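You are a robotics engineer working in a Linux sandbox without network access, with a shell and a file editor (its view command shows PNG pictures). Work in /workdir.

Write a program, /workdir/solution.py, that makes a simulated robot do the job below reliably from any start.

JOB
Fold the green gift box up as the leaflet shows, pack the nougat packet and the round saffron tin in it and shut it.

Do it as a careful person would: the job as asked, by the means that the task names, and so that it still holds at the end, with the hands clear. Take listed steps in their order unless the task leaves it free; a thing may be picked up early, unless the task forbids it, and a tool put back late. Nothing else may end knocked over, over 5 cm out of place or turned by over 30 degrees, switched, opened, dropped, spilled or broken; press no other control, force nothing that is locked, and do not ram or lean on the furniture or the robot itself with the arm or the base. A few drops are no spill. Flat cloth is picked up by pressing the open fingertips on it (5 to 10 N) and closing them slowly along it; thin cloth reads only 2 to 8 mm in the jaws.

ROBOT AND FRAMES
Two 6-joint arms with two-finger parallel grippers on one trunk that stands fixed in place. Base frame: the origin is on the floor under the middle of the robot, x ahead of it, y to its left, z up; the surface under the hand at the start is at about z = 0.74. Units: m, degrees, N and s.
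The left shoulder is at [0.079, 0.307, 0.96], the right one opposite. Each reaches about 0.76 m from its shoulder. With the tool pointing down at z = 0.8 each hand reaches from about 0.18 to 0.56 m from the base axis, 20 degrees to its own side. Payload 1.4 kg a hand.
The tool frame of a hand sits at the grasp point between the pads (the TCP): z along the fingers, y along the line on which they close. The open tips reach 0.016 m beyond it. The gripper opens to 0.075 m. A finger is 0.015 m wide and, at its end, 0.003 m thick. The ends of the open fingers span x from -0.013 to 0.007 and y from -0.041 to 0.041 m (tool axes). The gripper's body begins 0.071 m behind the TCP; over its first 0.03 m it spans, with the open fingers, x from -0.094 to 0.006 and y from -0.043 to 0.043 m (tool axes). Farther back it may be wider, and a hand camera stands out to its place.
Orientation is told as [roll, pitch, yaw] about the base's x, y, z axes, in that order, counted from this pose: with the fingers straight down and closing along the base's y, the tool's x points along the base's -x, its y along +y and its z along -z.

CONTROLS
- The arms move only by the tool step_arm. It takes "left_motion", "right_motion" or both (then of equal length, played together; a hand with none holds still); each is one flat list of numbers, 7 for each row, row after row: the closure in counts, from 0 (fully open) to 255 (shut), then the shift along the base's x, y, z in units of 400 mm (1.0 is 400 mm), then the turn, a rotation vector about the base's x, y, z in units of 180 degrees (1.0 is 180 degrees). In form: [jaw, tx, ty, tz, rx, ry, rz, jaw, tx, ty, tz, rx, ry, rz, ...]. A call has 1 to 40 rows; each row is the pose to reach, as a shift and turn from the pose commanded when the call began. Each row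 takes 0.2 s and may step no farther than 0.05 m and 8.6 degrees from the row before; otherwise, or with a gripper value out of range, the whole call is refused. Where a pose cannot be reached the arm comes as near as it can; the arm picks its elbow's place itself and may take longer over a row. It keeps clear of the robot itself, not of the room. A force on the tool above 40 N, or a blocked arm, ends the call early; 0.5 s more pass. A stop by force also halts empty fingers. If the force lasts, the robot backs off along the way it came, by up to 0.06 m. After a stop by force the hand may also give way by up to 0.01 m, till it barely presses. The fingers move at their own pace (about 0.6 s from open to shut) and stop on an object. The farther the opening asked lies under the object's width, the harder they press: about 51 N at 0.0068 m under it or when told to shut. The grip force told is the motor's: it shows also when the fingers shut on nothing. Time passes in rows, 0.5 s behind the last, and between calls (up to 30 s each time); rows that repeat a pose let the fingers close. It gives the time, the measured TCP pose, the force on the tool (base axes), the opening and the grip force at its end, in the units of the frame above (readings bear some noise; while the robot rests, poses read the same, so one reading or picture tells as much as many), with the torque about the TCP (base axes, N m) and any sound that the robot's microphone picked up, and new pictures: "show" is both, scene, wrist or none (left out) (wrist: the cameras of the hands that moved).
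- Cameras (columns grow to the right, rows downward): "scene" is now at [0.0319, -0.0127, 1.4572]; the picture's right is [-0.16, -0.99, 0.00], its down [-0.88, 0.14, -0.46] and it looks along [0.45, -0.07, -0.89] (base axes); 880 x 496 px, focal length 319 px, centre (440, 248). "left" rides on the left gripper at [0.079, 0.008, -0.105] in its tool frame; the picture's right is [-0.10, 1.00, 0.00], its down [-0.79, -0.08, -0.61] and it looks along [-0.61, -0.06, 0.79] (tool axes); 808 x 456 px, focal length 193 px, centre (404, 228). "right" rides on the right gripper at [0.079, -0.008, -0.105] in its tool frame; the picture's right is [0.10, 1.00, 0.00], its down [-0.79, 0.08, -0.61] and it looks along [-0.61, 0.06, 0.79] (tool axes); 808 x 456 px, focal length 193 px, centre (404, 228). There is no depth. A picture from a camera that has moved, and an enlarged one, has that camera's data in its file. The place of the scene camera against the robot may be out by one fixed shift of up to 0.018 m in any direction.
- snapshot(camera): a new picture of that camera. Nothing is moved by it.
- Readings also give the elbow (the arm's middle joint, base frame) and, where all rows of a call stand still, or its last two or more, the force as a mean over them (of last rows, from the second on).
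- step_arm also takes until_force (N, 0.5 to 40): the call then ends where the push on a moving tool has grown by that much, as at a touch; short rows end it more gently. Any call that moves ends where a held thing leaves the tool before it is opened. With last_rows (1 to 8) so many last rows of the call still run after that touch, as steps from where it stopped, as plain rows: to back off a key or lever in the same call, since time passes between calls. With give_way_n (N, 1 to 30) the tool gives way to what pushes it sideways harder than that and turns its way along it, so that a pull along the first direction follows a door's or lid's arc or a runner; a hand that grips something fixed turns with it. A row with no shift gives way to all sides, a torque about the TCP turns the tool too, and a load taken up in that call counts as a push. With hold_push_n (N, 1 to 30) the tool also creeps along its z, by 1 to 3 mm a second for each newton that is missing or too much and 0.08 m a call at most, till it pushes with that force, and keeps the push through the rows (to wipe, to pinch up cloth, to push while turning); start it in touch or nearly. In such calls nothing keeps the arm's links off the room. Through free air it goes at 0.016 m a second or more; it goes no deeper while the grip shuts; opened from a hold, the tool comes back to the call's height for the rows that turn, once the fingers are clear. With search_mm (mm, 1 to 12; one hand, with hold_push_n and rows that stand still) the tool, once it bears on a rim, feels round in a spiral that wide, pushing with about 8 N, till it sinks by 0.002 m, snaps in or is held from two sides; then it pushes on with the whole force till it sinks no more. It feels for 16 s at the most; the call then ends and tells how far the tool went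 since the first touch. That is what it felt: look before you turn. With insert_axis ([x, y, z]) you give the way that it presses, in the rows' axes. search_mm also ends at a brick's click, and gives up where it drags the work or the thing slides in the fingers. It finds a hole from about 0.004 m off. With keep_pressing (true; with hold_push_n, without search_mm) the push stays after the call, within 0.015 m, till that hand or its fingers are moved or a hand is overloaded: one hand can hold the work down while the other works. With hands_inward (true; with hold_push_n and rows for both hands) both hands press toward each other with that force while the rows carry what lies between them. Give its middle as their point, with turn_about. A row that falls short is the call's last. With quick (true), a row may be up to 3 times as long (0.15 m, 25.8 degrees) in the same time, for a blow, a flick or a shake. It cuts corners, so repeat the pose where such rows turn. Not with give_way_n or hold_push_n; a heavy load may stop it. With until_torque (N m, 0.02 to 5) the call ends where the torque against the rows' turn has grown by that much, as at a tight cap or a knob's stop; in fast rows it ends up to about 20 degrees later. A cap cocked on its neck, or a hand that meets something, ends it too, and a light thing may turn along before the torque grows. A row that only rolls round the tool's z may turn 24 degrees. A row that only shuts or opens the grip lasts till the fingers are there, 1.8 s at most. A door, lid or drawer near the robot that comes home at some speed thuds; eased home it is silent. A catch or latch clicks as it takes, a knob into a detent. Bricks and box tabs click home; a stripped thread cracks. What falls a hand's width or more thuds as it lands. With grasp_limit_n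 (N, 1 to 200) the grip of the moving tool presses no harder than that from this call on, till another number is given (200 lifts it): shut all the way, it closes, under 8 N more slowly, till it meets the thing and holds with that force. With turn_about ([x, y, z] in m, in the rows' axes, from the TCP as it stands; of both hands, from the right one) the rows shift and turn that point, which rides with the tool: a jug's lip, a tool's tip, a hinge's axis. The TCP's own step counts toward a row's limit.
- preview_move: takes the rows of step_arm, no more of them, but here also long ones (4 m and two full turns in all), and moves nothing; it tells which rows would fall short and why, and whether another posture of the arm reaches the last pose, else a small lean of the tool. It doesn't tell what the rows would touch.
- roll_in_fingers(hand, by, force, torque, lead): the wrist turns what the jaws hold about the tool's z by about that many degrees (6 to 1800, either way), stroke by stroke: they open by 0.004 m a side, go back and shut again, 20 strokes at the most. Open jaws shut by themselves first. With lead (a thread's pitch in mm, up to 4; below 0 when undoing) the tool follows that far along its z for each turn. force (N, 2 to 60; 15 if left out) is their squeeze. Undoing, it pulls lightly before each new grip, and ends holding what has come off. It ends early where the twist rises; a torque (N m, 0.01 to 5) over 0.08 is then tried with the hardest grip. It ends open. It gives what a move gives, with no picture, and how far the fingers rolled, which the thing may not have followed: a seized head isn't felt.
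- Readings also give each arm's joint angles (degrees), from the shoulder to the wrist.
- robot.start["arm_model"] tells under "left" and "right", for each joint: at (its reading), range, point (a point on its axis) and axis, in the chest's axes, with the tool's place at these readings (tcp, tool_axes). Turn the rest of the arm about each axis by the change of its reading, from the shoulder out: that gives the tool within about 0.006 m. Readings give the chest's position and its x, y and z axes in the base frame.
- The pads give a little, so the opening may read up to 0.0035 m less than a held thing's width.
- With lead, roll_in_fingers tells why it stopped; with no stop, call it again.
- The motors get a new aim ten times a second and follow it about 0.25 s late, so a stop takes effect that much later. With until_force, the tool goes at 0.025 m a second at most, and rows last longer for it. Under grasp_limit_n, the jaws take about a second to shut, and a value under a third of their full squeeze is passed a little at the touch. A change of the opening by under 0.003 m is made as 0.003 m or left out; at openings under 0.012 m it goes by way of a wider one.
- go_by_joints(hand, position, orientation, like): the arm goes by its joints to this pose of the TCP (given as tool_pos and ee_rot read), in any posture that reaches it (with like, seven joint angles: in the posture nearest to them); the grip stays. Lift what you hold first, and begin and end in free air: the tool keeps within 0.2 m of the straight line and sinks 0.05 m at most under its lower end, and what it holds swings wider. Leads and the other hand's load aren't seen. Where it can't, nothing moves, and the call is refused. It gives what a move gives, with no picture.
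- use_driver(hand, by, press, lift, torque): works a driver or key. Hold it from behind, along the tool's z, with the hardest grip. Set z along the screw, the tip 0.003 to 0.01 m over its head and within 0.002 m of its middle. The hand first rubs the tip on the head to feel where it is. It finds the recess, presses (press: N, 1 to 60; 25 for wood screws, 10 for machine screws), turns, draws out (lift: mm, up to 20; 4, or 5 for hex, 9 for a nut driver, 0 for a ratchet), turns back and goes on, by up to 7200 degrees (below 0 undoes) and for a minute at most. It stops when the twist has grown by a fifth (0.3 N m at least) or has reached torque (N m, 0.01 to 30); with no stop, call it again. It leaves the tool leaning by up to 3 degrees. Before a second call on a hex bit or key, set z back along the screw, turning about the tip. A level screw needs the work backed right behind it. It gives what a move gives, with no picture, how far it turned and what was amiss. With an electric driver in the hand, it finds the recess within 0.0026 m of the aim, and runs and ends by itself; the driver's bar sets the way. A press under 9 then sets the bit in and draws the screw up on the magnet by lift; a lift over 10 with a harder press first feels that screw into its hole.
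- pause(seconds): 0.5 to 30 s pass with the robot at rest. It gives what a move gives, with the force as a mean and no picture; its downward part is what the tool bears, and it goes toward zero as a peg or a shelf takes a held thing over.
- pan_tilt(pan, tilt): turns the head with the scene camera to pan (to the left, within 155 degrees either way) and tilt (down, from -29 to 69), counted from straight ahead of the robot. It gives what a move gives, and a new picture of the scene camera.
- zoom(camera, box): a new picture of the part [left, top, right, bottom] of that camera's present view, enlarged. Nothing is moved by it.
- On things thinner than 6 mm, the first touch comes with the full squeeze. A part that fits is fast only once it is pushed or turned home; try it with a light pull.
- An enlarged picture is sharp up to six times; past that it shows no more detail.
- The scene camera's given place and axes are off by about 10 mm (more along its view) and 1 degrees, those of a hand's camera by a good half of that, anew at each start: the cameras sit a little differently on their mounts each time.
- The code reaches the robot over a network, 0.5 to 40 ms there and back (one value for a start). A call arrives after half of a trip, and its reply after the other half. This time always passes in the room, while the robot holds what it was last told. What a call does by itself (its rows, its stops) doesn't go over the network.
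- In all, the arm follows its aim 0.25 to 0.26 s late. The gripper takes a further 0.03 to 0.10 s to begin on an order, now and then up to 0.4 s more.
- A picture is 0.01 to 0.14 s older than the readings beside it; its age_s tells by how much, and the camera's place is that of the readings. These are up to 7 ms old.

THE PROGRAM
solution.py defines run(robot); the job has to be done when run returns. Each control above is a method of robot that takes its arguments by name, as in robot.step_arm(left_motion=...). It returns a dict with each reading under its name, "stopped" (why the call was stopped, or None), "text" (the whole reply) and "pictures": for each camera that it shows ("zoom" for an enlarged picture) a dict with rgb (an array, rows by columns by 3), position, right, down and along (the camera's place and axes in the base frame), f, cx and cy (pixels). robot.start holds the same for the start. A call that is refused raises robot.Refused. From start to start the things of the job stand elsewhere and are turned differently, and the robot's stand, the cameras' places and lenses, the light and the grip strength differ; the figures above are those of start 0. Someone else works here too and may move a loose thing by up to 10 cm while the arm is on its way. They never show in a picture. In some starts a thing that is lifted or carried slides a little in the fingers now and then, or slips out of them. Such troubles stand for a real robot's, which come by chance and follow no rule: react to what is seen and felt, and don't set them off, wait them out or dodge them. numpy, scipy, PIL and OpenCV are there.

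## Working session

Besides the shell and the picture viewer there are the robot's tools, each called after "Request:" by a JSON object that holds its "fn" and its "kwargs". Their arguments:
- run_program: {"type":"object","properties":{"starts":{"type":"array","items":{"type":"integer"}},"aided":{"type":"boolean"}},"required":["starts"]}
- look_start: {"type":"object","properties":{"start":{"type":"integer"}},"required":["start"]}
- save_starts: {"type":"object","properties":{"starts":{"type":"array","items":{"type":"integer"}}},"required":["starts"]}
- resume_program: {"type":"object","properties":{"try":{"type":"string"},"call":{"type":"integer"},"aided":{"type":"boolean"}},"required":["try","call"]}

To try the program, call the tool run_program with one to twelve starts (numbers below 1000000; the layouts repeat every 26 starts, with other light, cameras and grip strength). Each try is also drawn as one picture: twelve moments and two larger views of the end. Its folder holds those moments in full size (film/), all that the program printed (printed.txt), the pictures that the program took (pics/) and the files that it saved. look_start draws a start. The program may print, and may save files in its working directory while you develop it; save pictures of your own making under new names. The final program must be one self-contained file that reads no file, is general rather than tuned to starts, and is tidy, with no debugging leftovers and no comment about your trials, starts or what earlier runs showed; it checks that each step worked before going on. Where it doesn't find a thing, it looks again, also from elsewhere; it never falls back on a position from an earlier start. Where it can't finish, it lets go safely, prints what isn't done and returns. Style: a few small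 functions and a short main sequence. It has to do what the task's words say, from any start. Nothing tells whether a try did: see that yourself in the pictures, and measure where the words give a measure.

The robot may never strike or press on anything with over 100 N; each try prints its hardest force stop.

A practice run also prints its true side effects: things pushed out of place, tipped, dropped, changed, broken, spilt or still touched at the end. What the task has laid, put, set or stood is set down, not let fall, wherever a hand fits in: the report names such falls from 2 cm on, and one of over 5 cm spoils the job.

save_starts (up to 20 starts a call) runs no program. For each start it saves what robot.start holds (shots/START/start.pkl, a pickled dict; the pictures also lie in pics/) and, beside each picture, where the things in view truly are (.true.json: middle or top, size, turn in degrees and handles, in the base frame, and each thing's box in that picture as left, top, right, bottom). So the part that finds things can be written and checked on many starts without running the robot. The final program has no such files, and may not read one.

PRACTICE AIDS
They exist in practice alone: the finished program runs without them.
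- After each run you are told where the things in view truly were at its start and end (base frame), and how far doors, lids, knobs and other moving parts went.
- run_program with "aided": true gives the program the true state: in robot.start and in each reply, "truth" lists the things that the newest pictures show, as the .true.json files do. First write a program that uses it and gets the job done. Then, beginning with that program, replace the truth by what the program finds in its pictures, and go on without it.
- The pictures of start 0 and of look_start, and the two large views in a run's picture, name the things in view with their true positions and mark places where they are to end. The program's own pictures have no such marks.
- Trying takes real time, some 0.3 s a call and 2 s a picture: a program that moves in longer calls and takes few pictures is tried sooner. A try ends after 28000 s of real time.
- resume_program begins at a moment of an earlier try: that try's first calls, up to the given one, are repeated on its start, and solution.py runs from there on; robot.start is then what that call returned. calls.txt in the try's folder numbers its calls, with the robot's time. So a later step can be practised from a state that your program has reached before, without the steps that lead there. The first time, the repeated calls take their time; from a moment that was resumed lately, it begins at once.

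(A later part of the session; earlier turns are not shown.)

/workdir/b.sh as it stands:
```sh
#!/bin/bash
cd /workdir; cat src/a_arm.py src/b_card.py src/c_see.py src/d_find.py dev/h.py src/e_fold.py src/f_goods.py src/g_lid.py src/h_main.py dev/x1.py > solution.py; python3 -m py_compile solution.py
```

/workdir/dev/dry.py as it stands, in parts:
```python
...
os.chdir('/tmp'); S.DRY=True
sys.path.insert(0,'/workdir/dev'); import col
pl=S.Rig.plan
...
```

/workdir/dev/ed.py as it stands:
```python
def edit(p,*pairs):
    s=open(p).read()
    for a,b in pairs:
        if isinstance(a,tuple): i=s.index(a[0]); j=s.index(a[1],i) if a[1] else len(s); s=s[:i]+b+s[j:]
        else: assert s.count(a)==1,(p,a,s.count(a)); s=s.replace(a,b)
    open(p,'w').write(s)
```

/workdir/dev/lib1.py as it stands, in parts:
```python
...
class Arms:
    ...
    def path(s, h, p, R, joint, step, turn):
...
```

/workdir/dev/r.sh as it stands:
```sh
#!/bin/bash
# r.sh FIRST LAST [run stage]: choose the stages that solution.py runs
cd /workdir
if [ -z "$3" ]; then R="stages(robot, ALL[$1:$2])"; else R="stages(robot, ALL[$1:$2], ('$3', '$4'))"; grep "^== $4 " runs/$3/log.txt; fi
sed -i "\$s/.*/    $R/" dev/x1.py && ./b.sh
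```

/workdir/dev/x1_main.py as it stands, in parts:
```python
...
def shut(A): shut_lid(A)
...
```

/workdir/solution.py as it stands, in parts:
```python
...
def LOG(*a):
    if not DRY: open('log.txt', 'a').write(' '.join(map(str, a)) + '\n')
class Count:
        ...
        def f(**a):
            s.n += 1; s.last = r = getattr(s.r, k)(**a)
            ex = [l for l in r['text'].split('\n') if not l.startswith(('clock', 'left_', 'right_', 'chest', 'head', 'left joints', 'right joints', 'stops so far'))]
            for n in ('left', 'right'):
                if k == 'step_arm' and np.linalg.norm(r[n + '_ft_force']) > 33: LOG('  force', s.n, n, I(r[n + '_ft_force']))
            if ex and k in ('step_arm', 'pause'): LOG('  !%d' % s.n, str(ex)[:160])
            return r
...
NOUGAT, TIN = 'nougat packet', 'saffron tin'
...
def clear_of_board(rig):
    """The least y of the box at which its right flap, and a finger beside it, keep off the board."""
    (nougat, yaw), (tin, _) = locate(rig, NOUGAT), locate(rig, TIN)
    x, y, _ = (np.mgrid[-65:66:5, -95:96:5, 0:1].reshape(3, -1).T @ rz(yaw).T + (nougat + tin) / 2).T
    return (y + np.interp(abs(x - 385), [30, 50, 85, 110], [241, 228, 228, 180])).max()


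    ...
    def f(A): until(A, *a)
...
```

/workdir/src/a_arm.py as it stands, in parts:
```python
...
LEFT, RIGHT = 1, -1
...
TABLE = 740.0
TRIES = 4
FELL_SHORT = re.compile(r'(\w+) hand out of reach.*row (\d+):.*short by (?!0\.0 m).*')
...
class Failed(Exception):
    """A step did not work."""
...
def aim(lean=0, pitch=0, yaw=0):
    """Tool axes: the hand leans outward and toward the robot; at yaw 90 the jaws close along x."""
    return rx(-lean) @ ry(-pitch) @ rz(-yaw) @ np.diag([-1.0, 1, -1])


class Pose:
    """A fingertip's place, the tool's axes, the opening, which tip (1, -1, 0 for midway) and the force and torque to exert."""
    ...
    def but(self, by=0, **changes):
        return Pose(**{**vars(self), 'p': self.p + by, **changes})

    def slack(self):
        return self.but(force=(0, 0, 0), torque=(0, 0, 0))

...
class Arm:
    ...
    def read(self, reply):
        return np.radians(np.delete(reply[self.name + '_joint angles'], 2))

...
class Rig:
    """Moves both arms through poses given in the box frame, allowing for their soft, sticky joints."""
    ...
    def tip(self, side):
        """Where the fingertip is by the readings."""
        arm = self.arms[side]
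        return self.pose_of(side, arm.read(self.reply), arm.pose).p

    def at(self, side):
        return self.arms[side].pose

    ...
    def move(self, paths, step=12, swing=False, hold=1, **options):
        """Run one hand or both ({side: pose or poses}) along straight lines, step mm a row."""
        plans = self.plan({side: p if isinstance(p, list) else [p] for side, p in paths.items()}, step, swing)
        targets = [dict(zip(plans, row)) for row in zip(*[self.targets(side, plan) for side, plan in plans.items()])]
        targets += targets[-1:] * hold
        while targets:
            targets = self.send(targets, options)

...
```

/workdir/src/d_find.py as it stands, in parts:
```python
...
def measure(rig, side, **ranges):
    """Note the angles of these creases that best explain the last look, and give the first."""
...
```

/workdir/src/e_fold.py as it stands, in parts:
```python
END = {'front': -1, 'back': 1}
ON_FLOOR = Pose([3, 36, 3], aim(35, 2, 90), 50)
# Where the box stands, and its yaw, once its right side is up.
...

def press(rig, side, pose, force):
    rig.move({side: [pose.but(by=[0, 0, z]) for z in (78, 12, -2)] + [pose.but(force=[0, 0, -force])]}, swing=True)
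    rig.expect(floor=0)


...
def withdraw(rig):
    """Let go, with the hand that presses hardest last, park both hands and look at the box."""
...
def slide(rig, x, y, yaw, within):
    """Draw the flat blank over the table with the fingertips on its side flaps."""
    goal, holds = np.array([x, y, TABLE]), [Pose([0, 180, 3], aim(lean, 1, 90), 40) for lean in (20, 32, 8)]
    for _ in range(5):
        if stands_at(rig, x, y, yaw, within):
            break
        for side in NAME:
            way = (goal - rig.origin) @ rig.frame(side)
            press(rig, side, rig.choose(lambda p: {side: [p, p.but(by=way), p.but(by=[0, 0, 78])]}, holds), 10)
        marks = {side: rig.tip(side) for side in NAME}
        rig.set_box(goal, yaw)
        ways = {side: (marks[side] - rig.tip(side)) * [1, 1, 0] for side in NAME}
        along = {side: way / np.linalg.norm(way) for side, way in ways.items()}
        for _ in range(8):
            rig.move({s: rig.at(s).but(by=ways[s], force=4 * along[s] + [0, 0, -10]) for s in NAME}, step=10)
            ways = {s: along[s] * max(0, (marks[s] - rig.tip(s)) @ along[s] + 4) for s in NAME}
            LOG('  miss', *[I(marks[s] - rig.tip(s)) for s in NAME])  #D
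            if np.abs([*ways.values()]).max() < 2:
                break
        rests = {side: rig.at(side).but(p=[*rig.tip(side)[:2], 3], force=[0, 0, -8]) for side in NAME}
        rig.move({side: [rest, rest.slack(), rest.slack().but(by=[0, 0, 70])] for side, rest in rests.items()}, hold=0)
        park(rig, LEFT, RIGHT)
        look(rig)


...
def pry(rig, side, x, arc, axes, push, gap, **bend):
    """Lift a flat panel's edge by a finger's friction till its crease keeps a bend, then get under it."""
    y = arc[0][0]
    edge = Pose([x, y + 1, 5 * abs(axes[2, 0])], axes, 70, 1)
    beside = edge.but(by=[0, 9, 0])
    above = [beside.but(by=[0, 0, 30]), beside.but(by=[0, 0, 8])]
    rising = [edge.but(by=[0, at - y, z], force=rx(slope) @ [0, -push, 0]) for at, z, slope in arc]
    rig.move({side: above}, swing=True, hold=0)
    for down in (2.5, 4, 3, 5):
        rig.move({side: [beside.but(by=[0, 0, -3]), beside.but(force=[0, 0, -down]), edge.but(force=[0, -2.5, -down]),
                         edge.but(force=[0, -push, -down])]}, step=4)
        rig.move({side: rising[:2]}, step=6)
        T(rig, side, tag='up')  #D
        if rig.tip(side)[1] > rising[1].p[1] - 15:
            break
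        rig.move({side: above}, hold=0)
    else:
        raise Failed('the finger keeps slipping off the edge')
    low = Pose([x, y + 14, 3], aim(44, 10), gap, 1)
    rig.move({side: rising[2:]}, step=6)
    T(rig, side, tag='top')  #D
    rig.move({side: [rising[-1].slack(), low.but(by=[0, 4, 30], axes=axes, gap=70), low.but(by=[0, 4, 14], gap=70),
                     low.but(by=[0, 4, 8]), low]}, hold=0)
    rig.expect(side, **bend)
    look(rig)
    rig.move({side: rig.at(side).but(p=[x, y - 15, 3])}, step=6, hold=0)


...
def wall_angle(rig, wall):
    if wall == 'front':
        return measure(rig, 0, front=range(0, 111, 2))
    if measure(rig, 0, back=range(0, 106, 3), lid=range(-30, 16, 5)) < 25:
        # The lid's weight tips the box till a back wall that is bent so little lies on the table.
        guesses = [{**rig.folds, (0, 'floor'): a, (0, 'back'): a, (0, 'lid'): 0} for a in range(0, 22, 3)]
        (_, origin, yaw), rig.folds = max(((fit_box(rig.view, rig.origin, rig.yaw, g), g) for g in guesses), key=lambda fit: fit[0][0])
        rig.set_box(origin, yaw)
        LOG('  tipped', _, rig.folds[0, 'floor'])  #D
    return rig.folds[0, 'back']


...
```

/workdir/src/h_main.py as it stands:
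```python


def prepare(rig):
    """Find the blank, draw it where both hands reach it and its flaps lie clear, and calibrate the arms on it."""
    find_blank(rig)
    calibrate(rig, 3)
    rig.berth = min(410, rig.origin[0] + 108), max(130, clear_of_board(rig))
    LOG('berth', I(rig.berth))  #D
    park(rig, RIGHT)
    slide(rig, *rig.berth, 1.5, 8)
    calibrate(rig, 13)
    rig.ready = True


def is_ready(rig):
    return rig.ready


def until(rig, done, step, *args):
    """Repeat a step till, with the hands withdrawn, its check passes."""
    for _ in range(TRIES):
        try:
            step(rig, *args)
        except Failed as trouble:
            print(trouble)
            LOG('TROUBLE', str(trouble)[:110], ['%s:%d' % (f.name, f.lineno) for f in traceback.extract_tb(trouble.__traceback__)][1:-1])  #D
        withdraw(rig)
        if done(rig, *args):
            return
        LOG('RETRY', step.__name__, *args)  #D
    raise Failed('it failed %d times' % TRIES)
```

View /tmp/a.png

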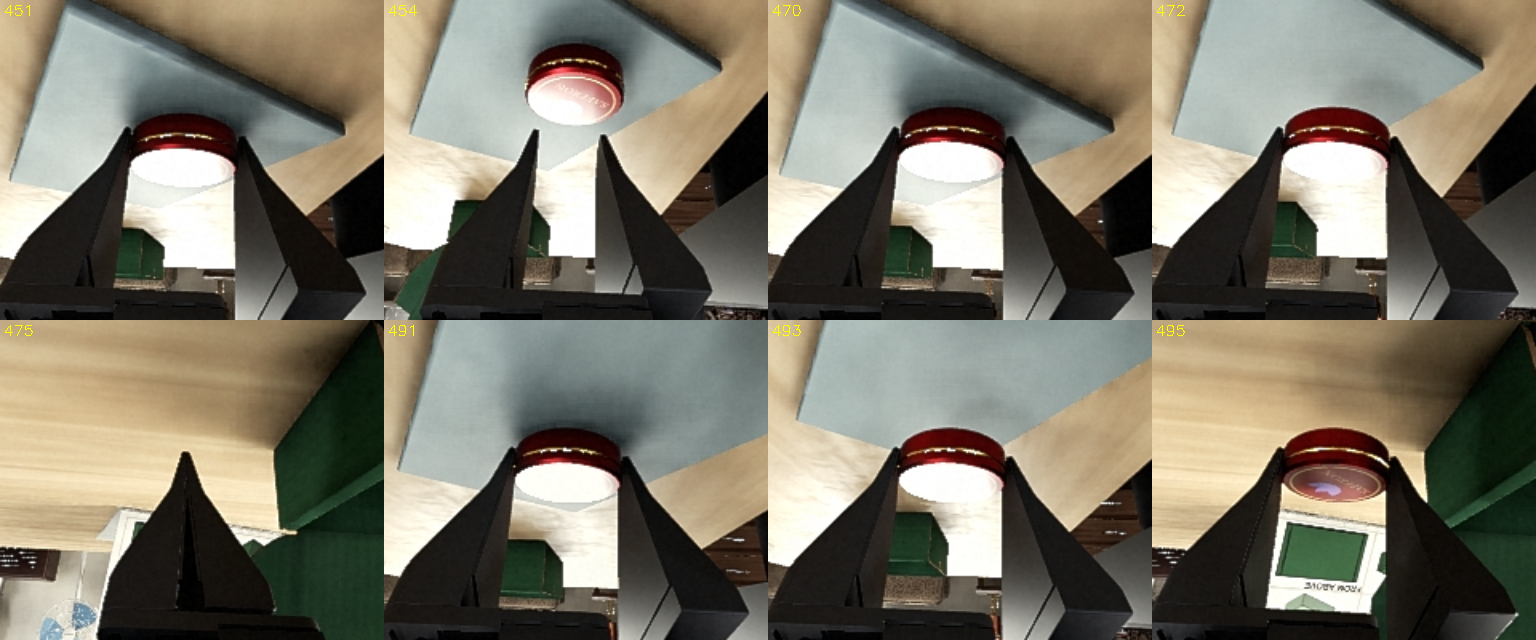

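```bash
cd /workdir; for f in runs/12[34]_start*/log.txt; do echo -n "${f:5:12} "; grep -A1 "pry top" $f | grep -v "^--" | sed 's/box([^)]*)-\?[0-9]*//; s/L[0-9]* pry n[0-9]* moved([^)]*)-\?[0-9]*/->/; s/T[0-9]* pry top//; s/ w[0-9]* F[0-9]*//g' | awk 'NR%2{printf "%s",$0} NR%2==0{sub(/\|.*/,""); printf "%s ; ",$0}' | tr -s ' '; echo; done; sed -n '/== bendb/,/== back/p' runs/124_start25/log.txt | cut -c1-190;  sed -n '/== tin/,$p' runs/124_start12/log.txt | cut -c1-190
```

```text
123_start0/l  Rfe=31 | l(-8,3,2) r(-2,6,-11)-> Rfe=10 ; Lbe=34 | l(-1,3,-10) r(-9,4,-1)-> Lbe=13 ; Riw=16 Rtp=45 | l(-8,3,2) r(-2,-10,-2)-> Riw=2 Row=0 Rtp=19 ; Liw=14 Low=11 Ltp=32 | l(-4,-5,-5) r(-6,2,0)-> Liw=2 Low=0 Ltp=12 ; 
123_start15/  Rfe=29 | l(-8,1,2) r(-2,9,-14)-> Rfe=9 ; Lbe=33 | l(-2,6,-11) r(-6,5,0)-> Lbe=12 Lfe=-35[-42] Rfe=-35[-42] ; Riw=15 Row=17 Rtp=28 | l(-8,3,2) r(-1,-11,-5)-> Riw=2 Row=4 Rtp=10 ; Liw=14 Low=16 Ltp=26 | l(-7,-6,-7) r(-2,5,2)-> Liw=1 Low=4 Ltp=9 ; 
123_start21/  Rfe=29 | l(-5,1,0) r(-2,7,-13)-> Rfe=9 ; Lbe=33 | l(-1,5,-11) r(-9,3,-1)-> Lbe=13 ; Riw=16 Row=11 Rtp=33 | l(-7,2,1) r(-1,-7,-4)-> Rbe=82[91] Riw=3 Row=0 Rtp=12 ; Liw=14 Low=13 Ltp=32 | l(-4,-8,-5) r(-7,3,-1)-> Liw=2 Low=2 Ltp=12 ; 
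123_start23/  Rfe=22 | l(-5,1,0) r(-3,9,-19)-> Rfe=6 ; Lbe=35 | l(-1,4,-10) r(-6,5,-1)-> Lbe=14 ; Riw=16 Row=7 Rtp=38 | l(-7,1,1) r(-4,-7,-6)-> Riw=3 Row=0 Rtp=15 ; Liw=15 Ltp=36 | l(-2,-4,-4) r(-6,3,0)-> Liw=0 Low=0 Ltp=14 ; 
123_start9/l  Rfe=26 | l(-8,1,1) r(-1,8,-14)-> Rfe=9 ; Lbe=31 | l(-1,4,-11) r(-9,4,0)-> Lbe=12 ; Riw=16 Rtp=40 | l(-7,2,1) r(1,-6,-4)-> Rbe=82[91] Riw=2 Row=0 Rtp=17 ; Liw=15 Low=15 Ltp=27 | l(-5,-6,-6) r(-6,1,1)-> Liw=2 Low=2 Ltp=9 ; 
124_start1/l  Rfe=28 | l(-8,0,1) r(-1,9,-13)-> Rfe=9 ; Lbe=33 | l(0,1,-11) r(-9,4,-1)-> Lbe=13 ; Riw=16 Row=11 Rtp=35 | l(-7,2,2) r(0,-9,-3)-> Riw=3 Row=0 Rtp=14 ; Liw=14 Low=12 Ltp=31 | l(-6,-6,-4) r(-9,3,1)-> Liw=0 Low=-0 Ltp=11 ; 
124_start12/  Rfe=24 | l(-7,1,0) r(-3,10,-17)-> Rfe=8 ; Lbe=31 | l(1,3,-11) r(-8,4,-1)-> Lbe=13 ; Riw=15 Rtp=44 | l(-9,2,1) r(0,-7,-3)-> Riw=2 Row=0 Rtp=18 ; Liw=17 Low=9 Ltp=35 | l(-5,-7,-5) r(-6,2,0)-> Liw=4 Low=0 Ltp=13 ; 
124_start22/  Rfe=30 | l(-7,0,1) r(-3,7,-13)-> Rfe=10 ; Lbe=33 | l(-3,6,-11) r(-11,2,0)-> Lbe=14 ; Riw=14 Row=21 Rtp=20 | l(-7,0,2) r(-1,-8,-4)-> Riw=1 Row=6[0] Rtp=6[14] ; 
124_start25/  Rfe=27 | l(-8,0,1) r(0,8,-14)-> Rfe=8 ; Lbe=35 | l(-1,3,-9) r(-10,1,-1)-> Lbe=13 ; Riw=15 Row=14 Rtp=31 | l(-8,0,2) r(-2,-9,-4)-> Riw=2 Row=1 Rtp=11 ; Liw=13 Low=14 Ltp=28 | l(-6,-6,-8) r(-9,1,1)-> Liw=0 Low=2 Ltp=10 ; 
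124_start3/l  Rfe=29 | l(-8,2,0) r(-3,7,-14)-> Rfe=10 ; Lbe=34 | l(-1,5,-10) r(-9,3,-1)-> Lbe=13 Rfe=-35[-42] ; Riw=16 Row=12 Rtp=35 | l(-7,2,1) r(0,-9,-3)-> Riw=2 Row=0 Rtp=14 ; Liw=14 Low=17 Ltp=23 | l(-7,-6,-8) r(-7,4,1)-> Liw=1 Low=5 Ltp=7[14] ; 
124_start9/l  Rfe=26 | l(-6,2,1) r(-1,9,-15)-> Rfe=8 ; Rfe=40 | l(-9,4,0) r(-2,2,-11)-> Rfe=17 ; Lbe=27 | l(-1,6,-15) r(-12,5,-1)-> Lbe=10 ; Riw=15 Row=12 Rtp=30 | l(-9,2,1) r(-2,-5,-3)-> Riw=2 Row=0 Rtp=10 ; Liw=16 Low=10 Ltp=30 | l(-5,-5,-7) r(-7,4,1)-> Liw=3 Low=0 Ltp=11 ; 
== bendb 156 578s
L158 hold_down n292 moved(0,0)-0 BW=12 FW=88[94] box(9,4,0)0 | l(-7,1,-2) w0 F15
T162 crease_back  BW=88 LID=9 Rwg=-3 box(8,4,0)0 | l(-7,1,-2) w0 F15 r(-2,-1,-5) w2 F4
L165 crease_back n259 moved(-5,-1)1 Lbe=2 Rwg=-18 box(8,3,1)1 | l(-2,0,0) w0 F3 r(-5,3,-5) w2 F4
T167 crease_back  BW=136 Lbe=-1 box(8,3,0)1 | l(-3,0,-1) w0 F4 r(-6,3,-6) w2 F4
T169 crease_back  BW=149 LID=-21 Lbe=-29 Rbe=-28 Rwg=-14 box(4,2,0)1 | l(1,0,1) w0 F16 r(-2,2,1) w2 F1
T174 crease_back  BW=162 Lbe=-77 Rbe=-77 Rwg=-4 box(4,2,0)1 | l(-3,-1,-5) w0 F20 r(-1,1,-1) w60 F3
L184 withdraw n319 moved(-7,1)2 Lbe=-41 Rbe=-41 box(9,5,0)1 | 
  measured 0 {'back': 84, 'lid': -5} [162.1, -21.2]
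RETRY crease_wall back
L192 withdraw n318 moved(-2,-2)-0 box(9,4,0)1 | 
L194 hold_down n264 moved(0,0)-0 BW=93[84] FW=87[94] LID=-19[-5] box(9,4,0)1 | l(-8,1,-2) w0 F16
T198 crease_back  BW=105 LID=-10 box(9,4,0)1 | l(-7,1,-2) w0 F15 r(-14,-1,0) w2 F4
L201 crease_back n223 moved(3,-2)0 FW=86[94] LID=-6[10] Lbe=-42[0] Rwg=-19 box(9,3,0)1 | l(-4,1,1) w0 F4 r(-11,3,-10) w2 F4
T203 crease_back  BW=149 box(9,3,0)1 | l(-2,-2,0) w0 F4 r(-11,3,-10) w2 F3
T205 crease_back  BW=162 LID=-36 Lbe=-76 Rbe=-76 Rwg=-16 box(6,3,0)0 | l(-6,1,-5) w0 F15 r(-7,1,-3) w2 F2
T210 crease_back  LID=-28 Rwg=-6 box(6,3,0)0 | l(-5,1,-4) w0 F20 r(0,1,-1) w60 F3
L220 withdraw n321 moved(-7,3)2 Lbe=-45 Rbe=-45 box(9,4,0)1 | 
  measured 0 {'back': 93, 'lid': -25} [161.8, -28.4]
== back 220 893s
== tin 400 1389s
L408 withdraw n285 moved(2,2)1 box(13,-3,0)-1 | 
  measured 0 {'lid': -20} [-19.5]
T411 fold_wings  LID=-8 box(25,-4,0)-1 | l(-4,-2,-3) w3 F2
L414 fold_wings n268 moved(-2,-3)0 LID=-3 box(13,-2,3)-1 tilt 2 | l(-5,-1,-2) w2 F1
T417 flatten_wing  Rwg=42 box(15,1,2)-2 tilt 1 | l(-1,1,-4) w2 F2 r(-11,-3,-4) w17 F5
T419 flatten_wing  Rwg=68 box(15,1,2)-1 tilt 1 | l(-2,-1,-4) w2 F1 r(-15,-3,-4) w39 F4
T421 flatten_wing  Rwg=93 box(15,0,2)-1 tilt 1 | l(-3,-2,-4) w2 F2 r(-10,-5,-2) w50 F4
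T423 flatten_wing  Rwg=138 box(15,0,2)-1 tilt 1 | l(-5,-2,-4) w2 F4 r(1,-3,0) w28 F3
T426 flatten_wing  LID=1 Rwg=172 box(14,5,2)-1 tilt 1 | l(-4,2,-5) w2 F3 r(-2,2,-1) w5 F5
L430 fold_wings n267 moved(4,9)-2 box(12,-2,0)-1 | l(0,1,-3) w40 F3 r(0,1,-3) w5 F6
T433 flatten_wing  Lwg=28 box(12,-2,0)0 | l(-3,-2,-4) w17 F7 r(5,2,-3) w5 F9
T435 flatten_wing  Lwg=62 box(9,0,1)1 | l(-4,0,-3) w39 F5 r(0,-2,-3) w5 F8
T437 flatten_wing  Lwg=109 box(10,1,0)0 | l(-6,-5,-3) w50 F4 r(-1,-3,-2) w5 F7
T439 flatten_wing  Lwg=152 box(11,2,0)-1 | l(4,1,-2) w28 F5 r(-3,-4,-2) w5 F5
T442 flatten_wing  Lwg=172 box(12,-2,1)-1 | l(-4,5,-4) w5 F6 r(1,1,-3) w5 F6
L447 fold_wings n135 moved(6,7)-3 LID=33 Lwg=97 box(13,-3,1)-1 | r(2,4,-1) w5 F6
T450 fold_tuck  LID=38 TK=30 box(15,-1,0)0 | l(-8,2,-7) w25 F7 r(5,3,-3) w5 F5
T452 fold_tuck  TK=60 box(14,0,0)0 | l(-5,5,-8) w41 F8 r(0,0,-4) w5 F2
T454 fold_tuck  TK=100 box(14,0,0)0 | l(-1,6,-11) w48 F7 r(-2,-1,-4) w5 F4
T456 fold_tuck  TK=119 box(14,0,0)0 | l(4,6,-8) w48 F7 r(-2,-1,-4) w5 F7
T458 fold_tuck  TK=123 box(15,0,1)-1 | l(0,3,-5) w38 F4 r(2,1,-4) w5 F4
T462 shut_lid  LID=78 Rwg=103 TK=115 box(11,4,0)2 | l(-7,1,-8) w38 F3 r(-1,0,-2) w49 F3
T464 shut_lid  LID=72 TK=101 box(-7,-2,0)-3 | l(4,4,-1) w66 F4 r(-1,0,-2) w49 F4
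T466 shut_lid  LID=80 TK=98 box(-10,-3,0)-4 | l(3,3,4) w69 F23 r(-1,0,-3) w49 F3
L475 withdraw n213 moved(-24,-1)-2 box(13,-1,0)-1 | 
  measured 0 {'lid': 79} [79.8]
RETRY shut_lid
T478 shut_lid  LID=92 TK=88 box(13,-1,0)-1 | l(-12,8,-6) w70 F22
L484 withdraw n162 moved(4,-2)-0 box(12,-2,0)-1 | 
  measured 0 {'lid': 92} [91.5]
== shut 484 1669s
```

```bash
cd /workdir; for f in runs/12[234]_start*/log.txt; do echo -n "${f:5:12} "; sed -n '/== bendb/,/== earsr/p' $f | grep "measured 0 {'back" | sed "s/  measured 0 {'back': //; s/'lid': //; s/}.*//" | tr '\n' ';'; grep -h "hold_down" $f | grep -o "LID=-[0-9]*" | head -1; echo; done | grep .
```

```text
122_start0/l 96, -20;81, -20;72, -20;
122_start10/ 93, -15;81, -20;72, -15;
122_start23/ 93, -15;81, -20;75, -20;
122_start5/l 93, -15;81, -20;75, -20;
122_start8/l 93, -15;81, -20;75, -20;
123_start0/l 96, -20;81, -20;72, -20;LID=-19
123_start15/ 96, -20;81, -20;75, -20;LID=-19
123_start21/ 93, -15;81, -20;72, -15;
123_start23/ 93, -15;81, -20;75, -20;
123_start9/l 93, -15;81, -20;72, -15;
124_start1/l 96, -20;81, -20;72, -15;LID=-20
124_start12/ 93, -15;81, -20;72, -15;
124_start22/ 93, -15;81, -20;75, -20;LID=-19
124_start25/ 84, -5;93, -25;78, -20;72, -25;LID=-19
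124_start3/l 93, -15;81, -20;72, -15;LID=-17
124_start9/l 93, -15;81, -20;72, -15;LID=-19
```

```bash
cd /workdir; cat > /tmp/e.py <<'EOF'
import sys; sys.path.insert(0,'/workdir/dev')
from ed import edit
edit('src/e_fold.py',
("[pose.but(by=[0, 0, z]) for z in (78, 12, -2)] + [pose.but(force=[0, 0, -force])]}, swing=True)","path + [pose.but(force=[0, 0, -force])]}, swing=True)"),
("def press(rig, side, pose, force):\n","def press(rig, side, pose, force):\n    path = [pose.but(by=by) for by in ([-6, 0, 78], [0, 0, 45], [0, 0, 12], [0, 0, -2])]\n"),
("p.but(by=[0, 0, 78])]}, holds)","p.but(by=[-6, 0, 78])]}, holds)"),
("ON_FLOOR = Pose([3, 36, 3], aim(35, 2, 90), 50)","ON_FLOOR = Pose([3, 36, 3], aim(35, 2, 90), 47)"),
("    rig.move({side: rising[2:]}, step=6)\n","    rig.move({side: rising[2:]}, step=6)\n    sag = np.clip(rising[-1].p[2] - rig.tip(side)[2] - 4, 0, 12)\n    rig.move({side: rising[-1].but(by=[0, 0, sag])}, step=6)\n"),
("[rising[-1].slack(), low.but","[rig.at(side).slack(), low.but"),
("    if measure(rig, 0, back=range(0, 106, 3), lid=range(-30, 16, 5)) < 25:\n","    lid_is_creased = rig.folds.get((0, 'lid'), 0) < -12\n    if measure(rig, 0, back=range(0, 106, 3), lid=range(-25, -14 if lid_is_creased else 16, 5)) < 25:\n"))
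edit('src/a_arm.py',("TRIES = 4","TRIES = 6"))
edit('src/h_main.py',
(("def until(rig",""),'''def until(rig, done, step, *args):
    """Repeat a step till, with the hands withdrawn, its check passes."""
    for _ in range(TRIES):
        try:
            step(rig, *args)
        except Failed as trouble:
            print('Interrupted:', trouble)
            LOG('TROUBLE', str(trouble)[:110], ['%s:%d' % (f.name, f.lineno) for f in traceback.extract_tb(trouble.__traceback__)][1:-1])  #D
        withdraw(rig)
        if done(rig, *args):
            return
        LOG('RETRY', step.__name__, *args)  #D
    raise Failed('a step failed %d times' % TRIES)


# Each step: its name, its check, its action and what they apply to.
STEPS = [
    ('find the blank', is_ready, prepare),
    ('bend the front wall', is_bent, bend_wall, 'front'),
    ('stand the front wall up', is_upright, crease_wall, 'front'),
    ('bend the back wall', is_bent, bend_wall, 'back'),
    ('stand the back wall up', is_upright, crease_wall, 'back'),
    ('fold the left ears in', ears_are_in, fold_ears, LEFT),
    ('fold the right ears in', ears_are_in, fold_ears, RIGHT),
    ('roll and lock the right wall', has_clicked, make_side, RIGHT),
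    ('roll and lock the left wall', has_clicked, make_side, LEFT),
    ('pack the nougat packet', is_packed, pack_in, NOUGAT),
    ('pack the saffron tin', is_packed, pack_in, TIN),
    ('shut the lid', is_shut, shut_lid),
]


def run(robot):
    rig = Rig(robot)
    for index, (_, *step) in enumerate(STEPS):
        try:
            until(rig, *step)
        except (Failed, robot.Refused) as trouble:
            print('Stopped: %s. Not done: %s.' % (trouble, ', '.join(name for name, *_ in STEPS[index:])))
            return
    print('The box is folded, packed and shut.')
'''))
EOF
python3 /tmp/e.py
cat > mk.sh <<'EOF'
#!/bin/bash
cd /workdir; cat src/a_arm.py src/b_card.py src/c_see.py src/d_find.py src/e_fold.py src/f_goods.py src/g_lid.py src/h_main.py | grep -v '  #D$' | python3 -c "import sys,re; sys.stdout.write(re.sub(r'\n{4,}', '\n\n\n', sys.stdin.read()))" > solution.py; python3 -m py_compile solution.py; python3 -m pyflakes solution.py 2>/dev/null; wc solution.py
EOF
chmod +x mk.sh; ./mk.sh; grep -n "LOG\|SAW\|T(rig\|pickle" solution.py; dev/r.sh 0 99; python3 dev/dry.py 345,200 295,50 445,250 2>&1 | cut -c1-200
```

```text
 1309  8288 63152 solution.py
[345.0, 200.0, 740.0]
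   cal:43<prepare:1378 lJ4=3@17/18
   bend_wall:862<until:1390 l inner/cam=2@11/12
   press:727<hold_down:733 l front/body=-1@20/30
   crease_back:923<crease_wall:894 lJ6=5@28/35
   crease_back:934<crease_wall:894 r table/cam=-4@26/38
   crease_back:938<crease_wall:894 r*table/cam=2@4/27
   fold_ear:1000<fold_ears:1014 lJ4=4@10/17
   square:1033<make_side:1102 r lid/body=-1@7/8 r wing/body=-1@7/8
   click_side:1090<make_side:1107 rtrunk=5@5/6
   let_go:751<withdraw:760 rtrunk=1@5/6
   flatten_wing:1277<fold_wings:1300 r wing/body=2@0/1
   flatten_wing:1277<fold_wings:1304 l wing/body=0@0/1
   withdraw:762<until:1394 rJ6=4@3/4
ok
[295.0, 50.0, 740.0]
   bend_wall:859<until:1390 rtrunk=3@4/5
   pinch:745<bend_wall:860 rtrunk=3@0/1
   bend_wall:862<until:1390 l inner/cam=2@11/12
   press:727<hold_down:733 l front/body=-1@23/33
   crease_back:934<crease_wall:894 r table/cam=-4@26/38
   crease_back:938<crease_wall:894 r*table/cam=1@4/26
   withdraw:762<until:1394 lJ4=2@3/4
   park:497<withdraw:763 lJ4=3@0/14
   square:1033<make_side:1102 r lid/body=-1@7/8 r wing/body=-1@7/8
   flatten_wing:1277<fold_wings:1300 r wing/body=2@0/1
   flatten_wing:1277<fold_wings:1304 l wing/body=0@0/1
   withdraw:762<until:1394 rJ6=4@3/4
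ok
[445.0, 250.0, 740.0]
   cal:43<prepare:1378 lJ6=3@8/9
   bend_wall:859<until:1390 lJ4=5@5/6
   pinch:745<bend_wall:860 lJ4=5@0/1
   bend_wall:862<until:1390 l inner/cam=2@11/12
   press:727<hold_down:733 l front/body=-1@21/31
   press:727<hold_down:733 l*tuck/f+=-1@5/31 l*tuck/f-=-1@4/31 l*tuck/body=-1@7/31
   press:727<hold_down:733 l*tuck/f+=-1@5/31 l*tuck/f-=-1@4/31 l*tuck/body=-1@7/31
   press:727<hold_down:733 l*tuck/f+=-1@5/31 l*tuck/f-=-1@4/31 l*tuck/body=-1@7/31
   press:727<hold_down:733 l*tuck/f+=-1@5/31 l*tuck/f-=-1@4/31 l*tuck/body=-1@7/31
   press:727<hold_down:733 l*tuck/f+=-1@5/31 l*tuck/f-=-1@4/31 l*tuck/body=-1@7/31
FAILED back: a step failed 6 times ['f:1428']
   shift:802<draw_near:812 l*tuck/f+=-1@4/16 l*tuck/body=1@6/16
   press:727<hold_down:733 r*wing/f+=-1@11/29 r*lid/f+=-1@12/29 r*tuck/body=-1@12/29 r*tuck/f+=-1@12/29 r*lid/body=3@13/29 r*wing/body=4@13/29 r lid/body=-1@15/29 r tuck/body=-1@14/29 r wing/body=-0@1
   let_go:750<withdraw:760 r lid/body=0@0/7
   let_go:751<withdraw:760 r lid/body=-1@0/6 r tuck/body=-1@2/6 r wing/body=0@4/6
   withdraw:762<until:1394 r tuck/body=-1@0/4 r wing/body=2@0/4
   press:727<hold_down:733 r*wing/f+=-1@11/29 r*lid/f+=-1@12/29 r*tuck/body=-1@12/29 r*tuck/f+=-1@12/29 r*lid/body=3@13/29 r*wing/body=4@13/29 r lid/body=-1@15/29 r tuck/body=-1@14/29 r wing/body=-0@1
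   let_go:750<withdraw:760 r lid/body=0@0/7
   let_go:751<withdraw:760 r lid/body=-1@0/6 r tuck/body=-1@2/6 r wing/body=0@4/6
   withdraw:762<until:1394 r tuck/body=-1@0/4 r wing/body=2@0/4
   press:727<hold_down:733 r*wing/f+=-1@11/29 r*lid/f+=-1@12/29 r*tuck/body=-1@12/29 r*tuck/f+=-1@12/29 r*lid/body=3@13/29 r*wing/body=4@13/29 r lid/body=-1@15/29 r tuck/body=-1@14/29 r wing/body=-0@1
   let_go:750<withdraw:760 r lid/body=0@0/7
   let_go:751<withdraw:760 r lid/body=-1@0/6 r tuck/body=-1@2/6 r wing/body=0@4/6
   withdraw:762<until:1394 r tuck/body=-1@0/4 r wing/body=2@0/4
   press:727<hold_down:733 r*wing/f+=-1@11/29 r*lid/f+=-1@12/29 r*tuck/body=-1@12/29 r*tuck/f+=-1@12/29 r*lid/body=3@13/29 r*wing/body=4@13/29 r lid/body=-1@15/29 r tuck/body=-1@14/29 r wing/body=-0@1
   let_go:750<withdraw:760 r lid/body=0@0/7
   let_go:751<withdraw:760 r lid/body=-1@0/6 r tuck/body=-1@2/6 r wing/body=0@4/6
   withdraw:762<until:1394 r tuck/body=-1@0/4 r wing/body=2@0/4
   press:727<hold_down:733 r*wing/f+=-1@11/29 r*lid/f+=-1@12/29 r*tuck/body=-1@12/29 r*tuck/f+=-1@12/29 r*lid/body=3@13/29 r*wing/body=4@13/29 r lid/body=-1@15/29 r tuck/body=-1@14/29 r wing/body=-0@1
   let_go:750<withdraw:760 r lid/body=0@0/7
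   let_go:751<withdraw:760 r lid/body=-1@0/6 r tuck/body=-1@2/6 r wing/body=0@4/6
   withdraw:762<until:1394 r tuck/body=-1@0/4 r wing/body=2@0/4
   press:727<hold_down:733 r*wing/f+=-1@11/29 r*lid/f+=-1@12/29 r*tuck/body=-1@12/29 r*tuck/f+=-1@12/29 r*lid/body=3@13/29 r*wing/body=4@13/29 r lid/body=-1@15/29 r tuck/body=-1@14/29 r wing/body=-0@1
   let_go:750<withdraw:760 r lid/body=0@0/7
   let_go:751<withdraw:760 r lid/body=-1@0/6 r tuck/body=-1@2/6 r wing/body=0@4/6
   withdraw:762<until:1394 r tuck/body=-1@0/4 r wing/body=2@0/4
FAILED earsl: a step failed 6 times ['f:1428']
   press:727<hold_down:733 l*wing/f+=-0@10/29 l*lid/f+=-1@10/29 l*tuck/f+=-1@8/29 l*tuck/body=-1@9/29 l*lid/body=0@12/29 l*wing/body=3@12/29 l lid/body=-1@15/29 l tuck/body=-1@14/29 l wing/body=-0@16/
Traceback (most recent call last):
  File "/workdir/dev/dry.py", line 57, in <module>
    with contextlib.redirect_stdout(io.StringIO()): S.run(Fake(b))
                                                    ~~~~~^^^^^^^^^
  File "/workdir/solution.py", line 1435, in run
    if DRY: return stages(robot, ALL)
                   ~~~~~~^^^^^^^^^^^^
  File "/workdir/solution.py", line 692, in stages
    try: f(A)
         ~^^^
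  File "/workdir/solution.py", line 1428, in f
    def f(A): until(A, *a)
              ~~~~~^^^^^^^
  File "/workdir/solution.py", line 1390, in until
    step(rig, *args)
    ~~~~^^^^^^^^^^^^
  File "/workdir/solution.py", line 1013, in fold_ears
    if rig.folds[side, wall + ' ear'] < 65:
       ~~~~~~~~~^^^^^^^^^^^^^^^^^^^^^
KeyError: (-1, 'back ear')
```

```bash
cd /workdir; grep -h "^berth" runs/1[12]*/log.txt | sort | uniq -c | sort -k3 | tr '\n' ' '; python3 - <<'EOF'
import sys; sys.path.insert(0,'/workdir/dev')
from ed import edit
edit('src/e_fold.py',("if rig.folds[side, wall + ' ear'] < 65:","if rig.folds.get((side, wall + ' ear'), 0) < 65:"))
edit('src/h_main.py',("max(130, clear_of_board(rig))","np.clip(clear_of_board(rig), 130, 200)"))
EOF
dev/r.sh 0 99; CHK=0 python3 dev/dry.py 445,250 2>&1 | cut -c1-200
```

```text
      1 berth (392,130)       2 berth (394,130)       9 berth (410,130)       1 berth (410,132)       1 berth (410,141)       1 berth (410,148)       1 berth (410,153)       1 berth (410,154)       1 berth (410,156)       1 berth (410,157)       1 berth (410,166)       1 berth (410,195)       3 berth (410,196) [445.0, 250.0, 740.0]
   cal:43<prepare:1378 lJ4=3@17/18
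   crease_back:923<crease_wall:894 lJ6=5@28/35
   fold_ear:1000<fold_ears:1014 lJ4=4@10/17
   click_side:1090<make_side:1107 rtrunk=5@5/6
   let_go:751<withdraw:760 rtrunk=1@5/6
   withdraw:762<until:1394 rJ6=4@3/4
ok
```

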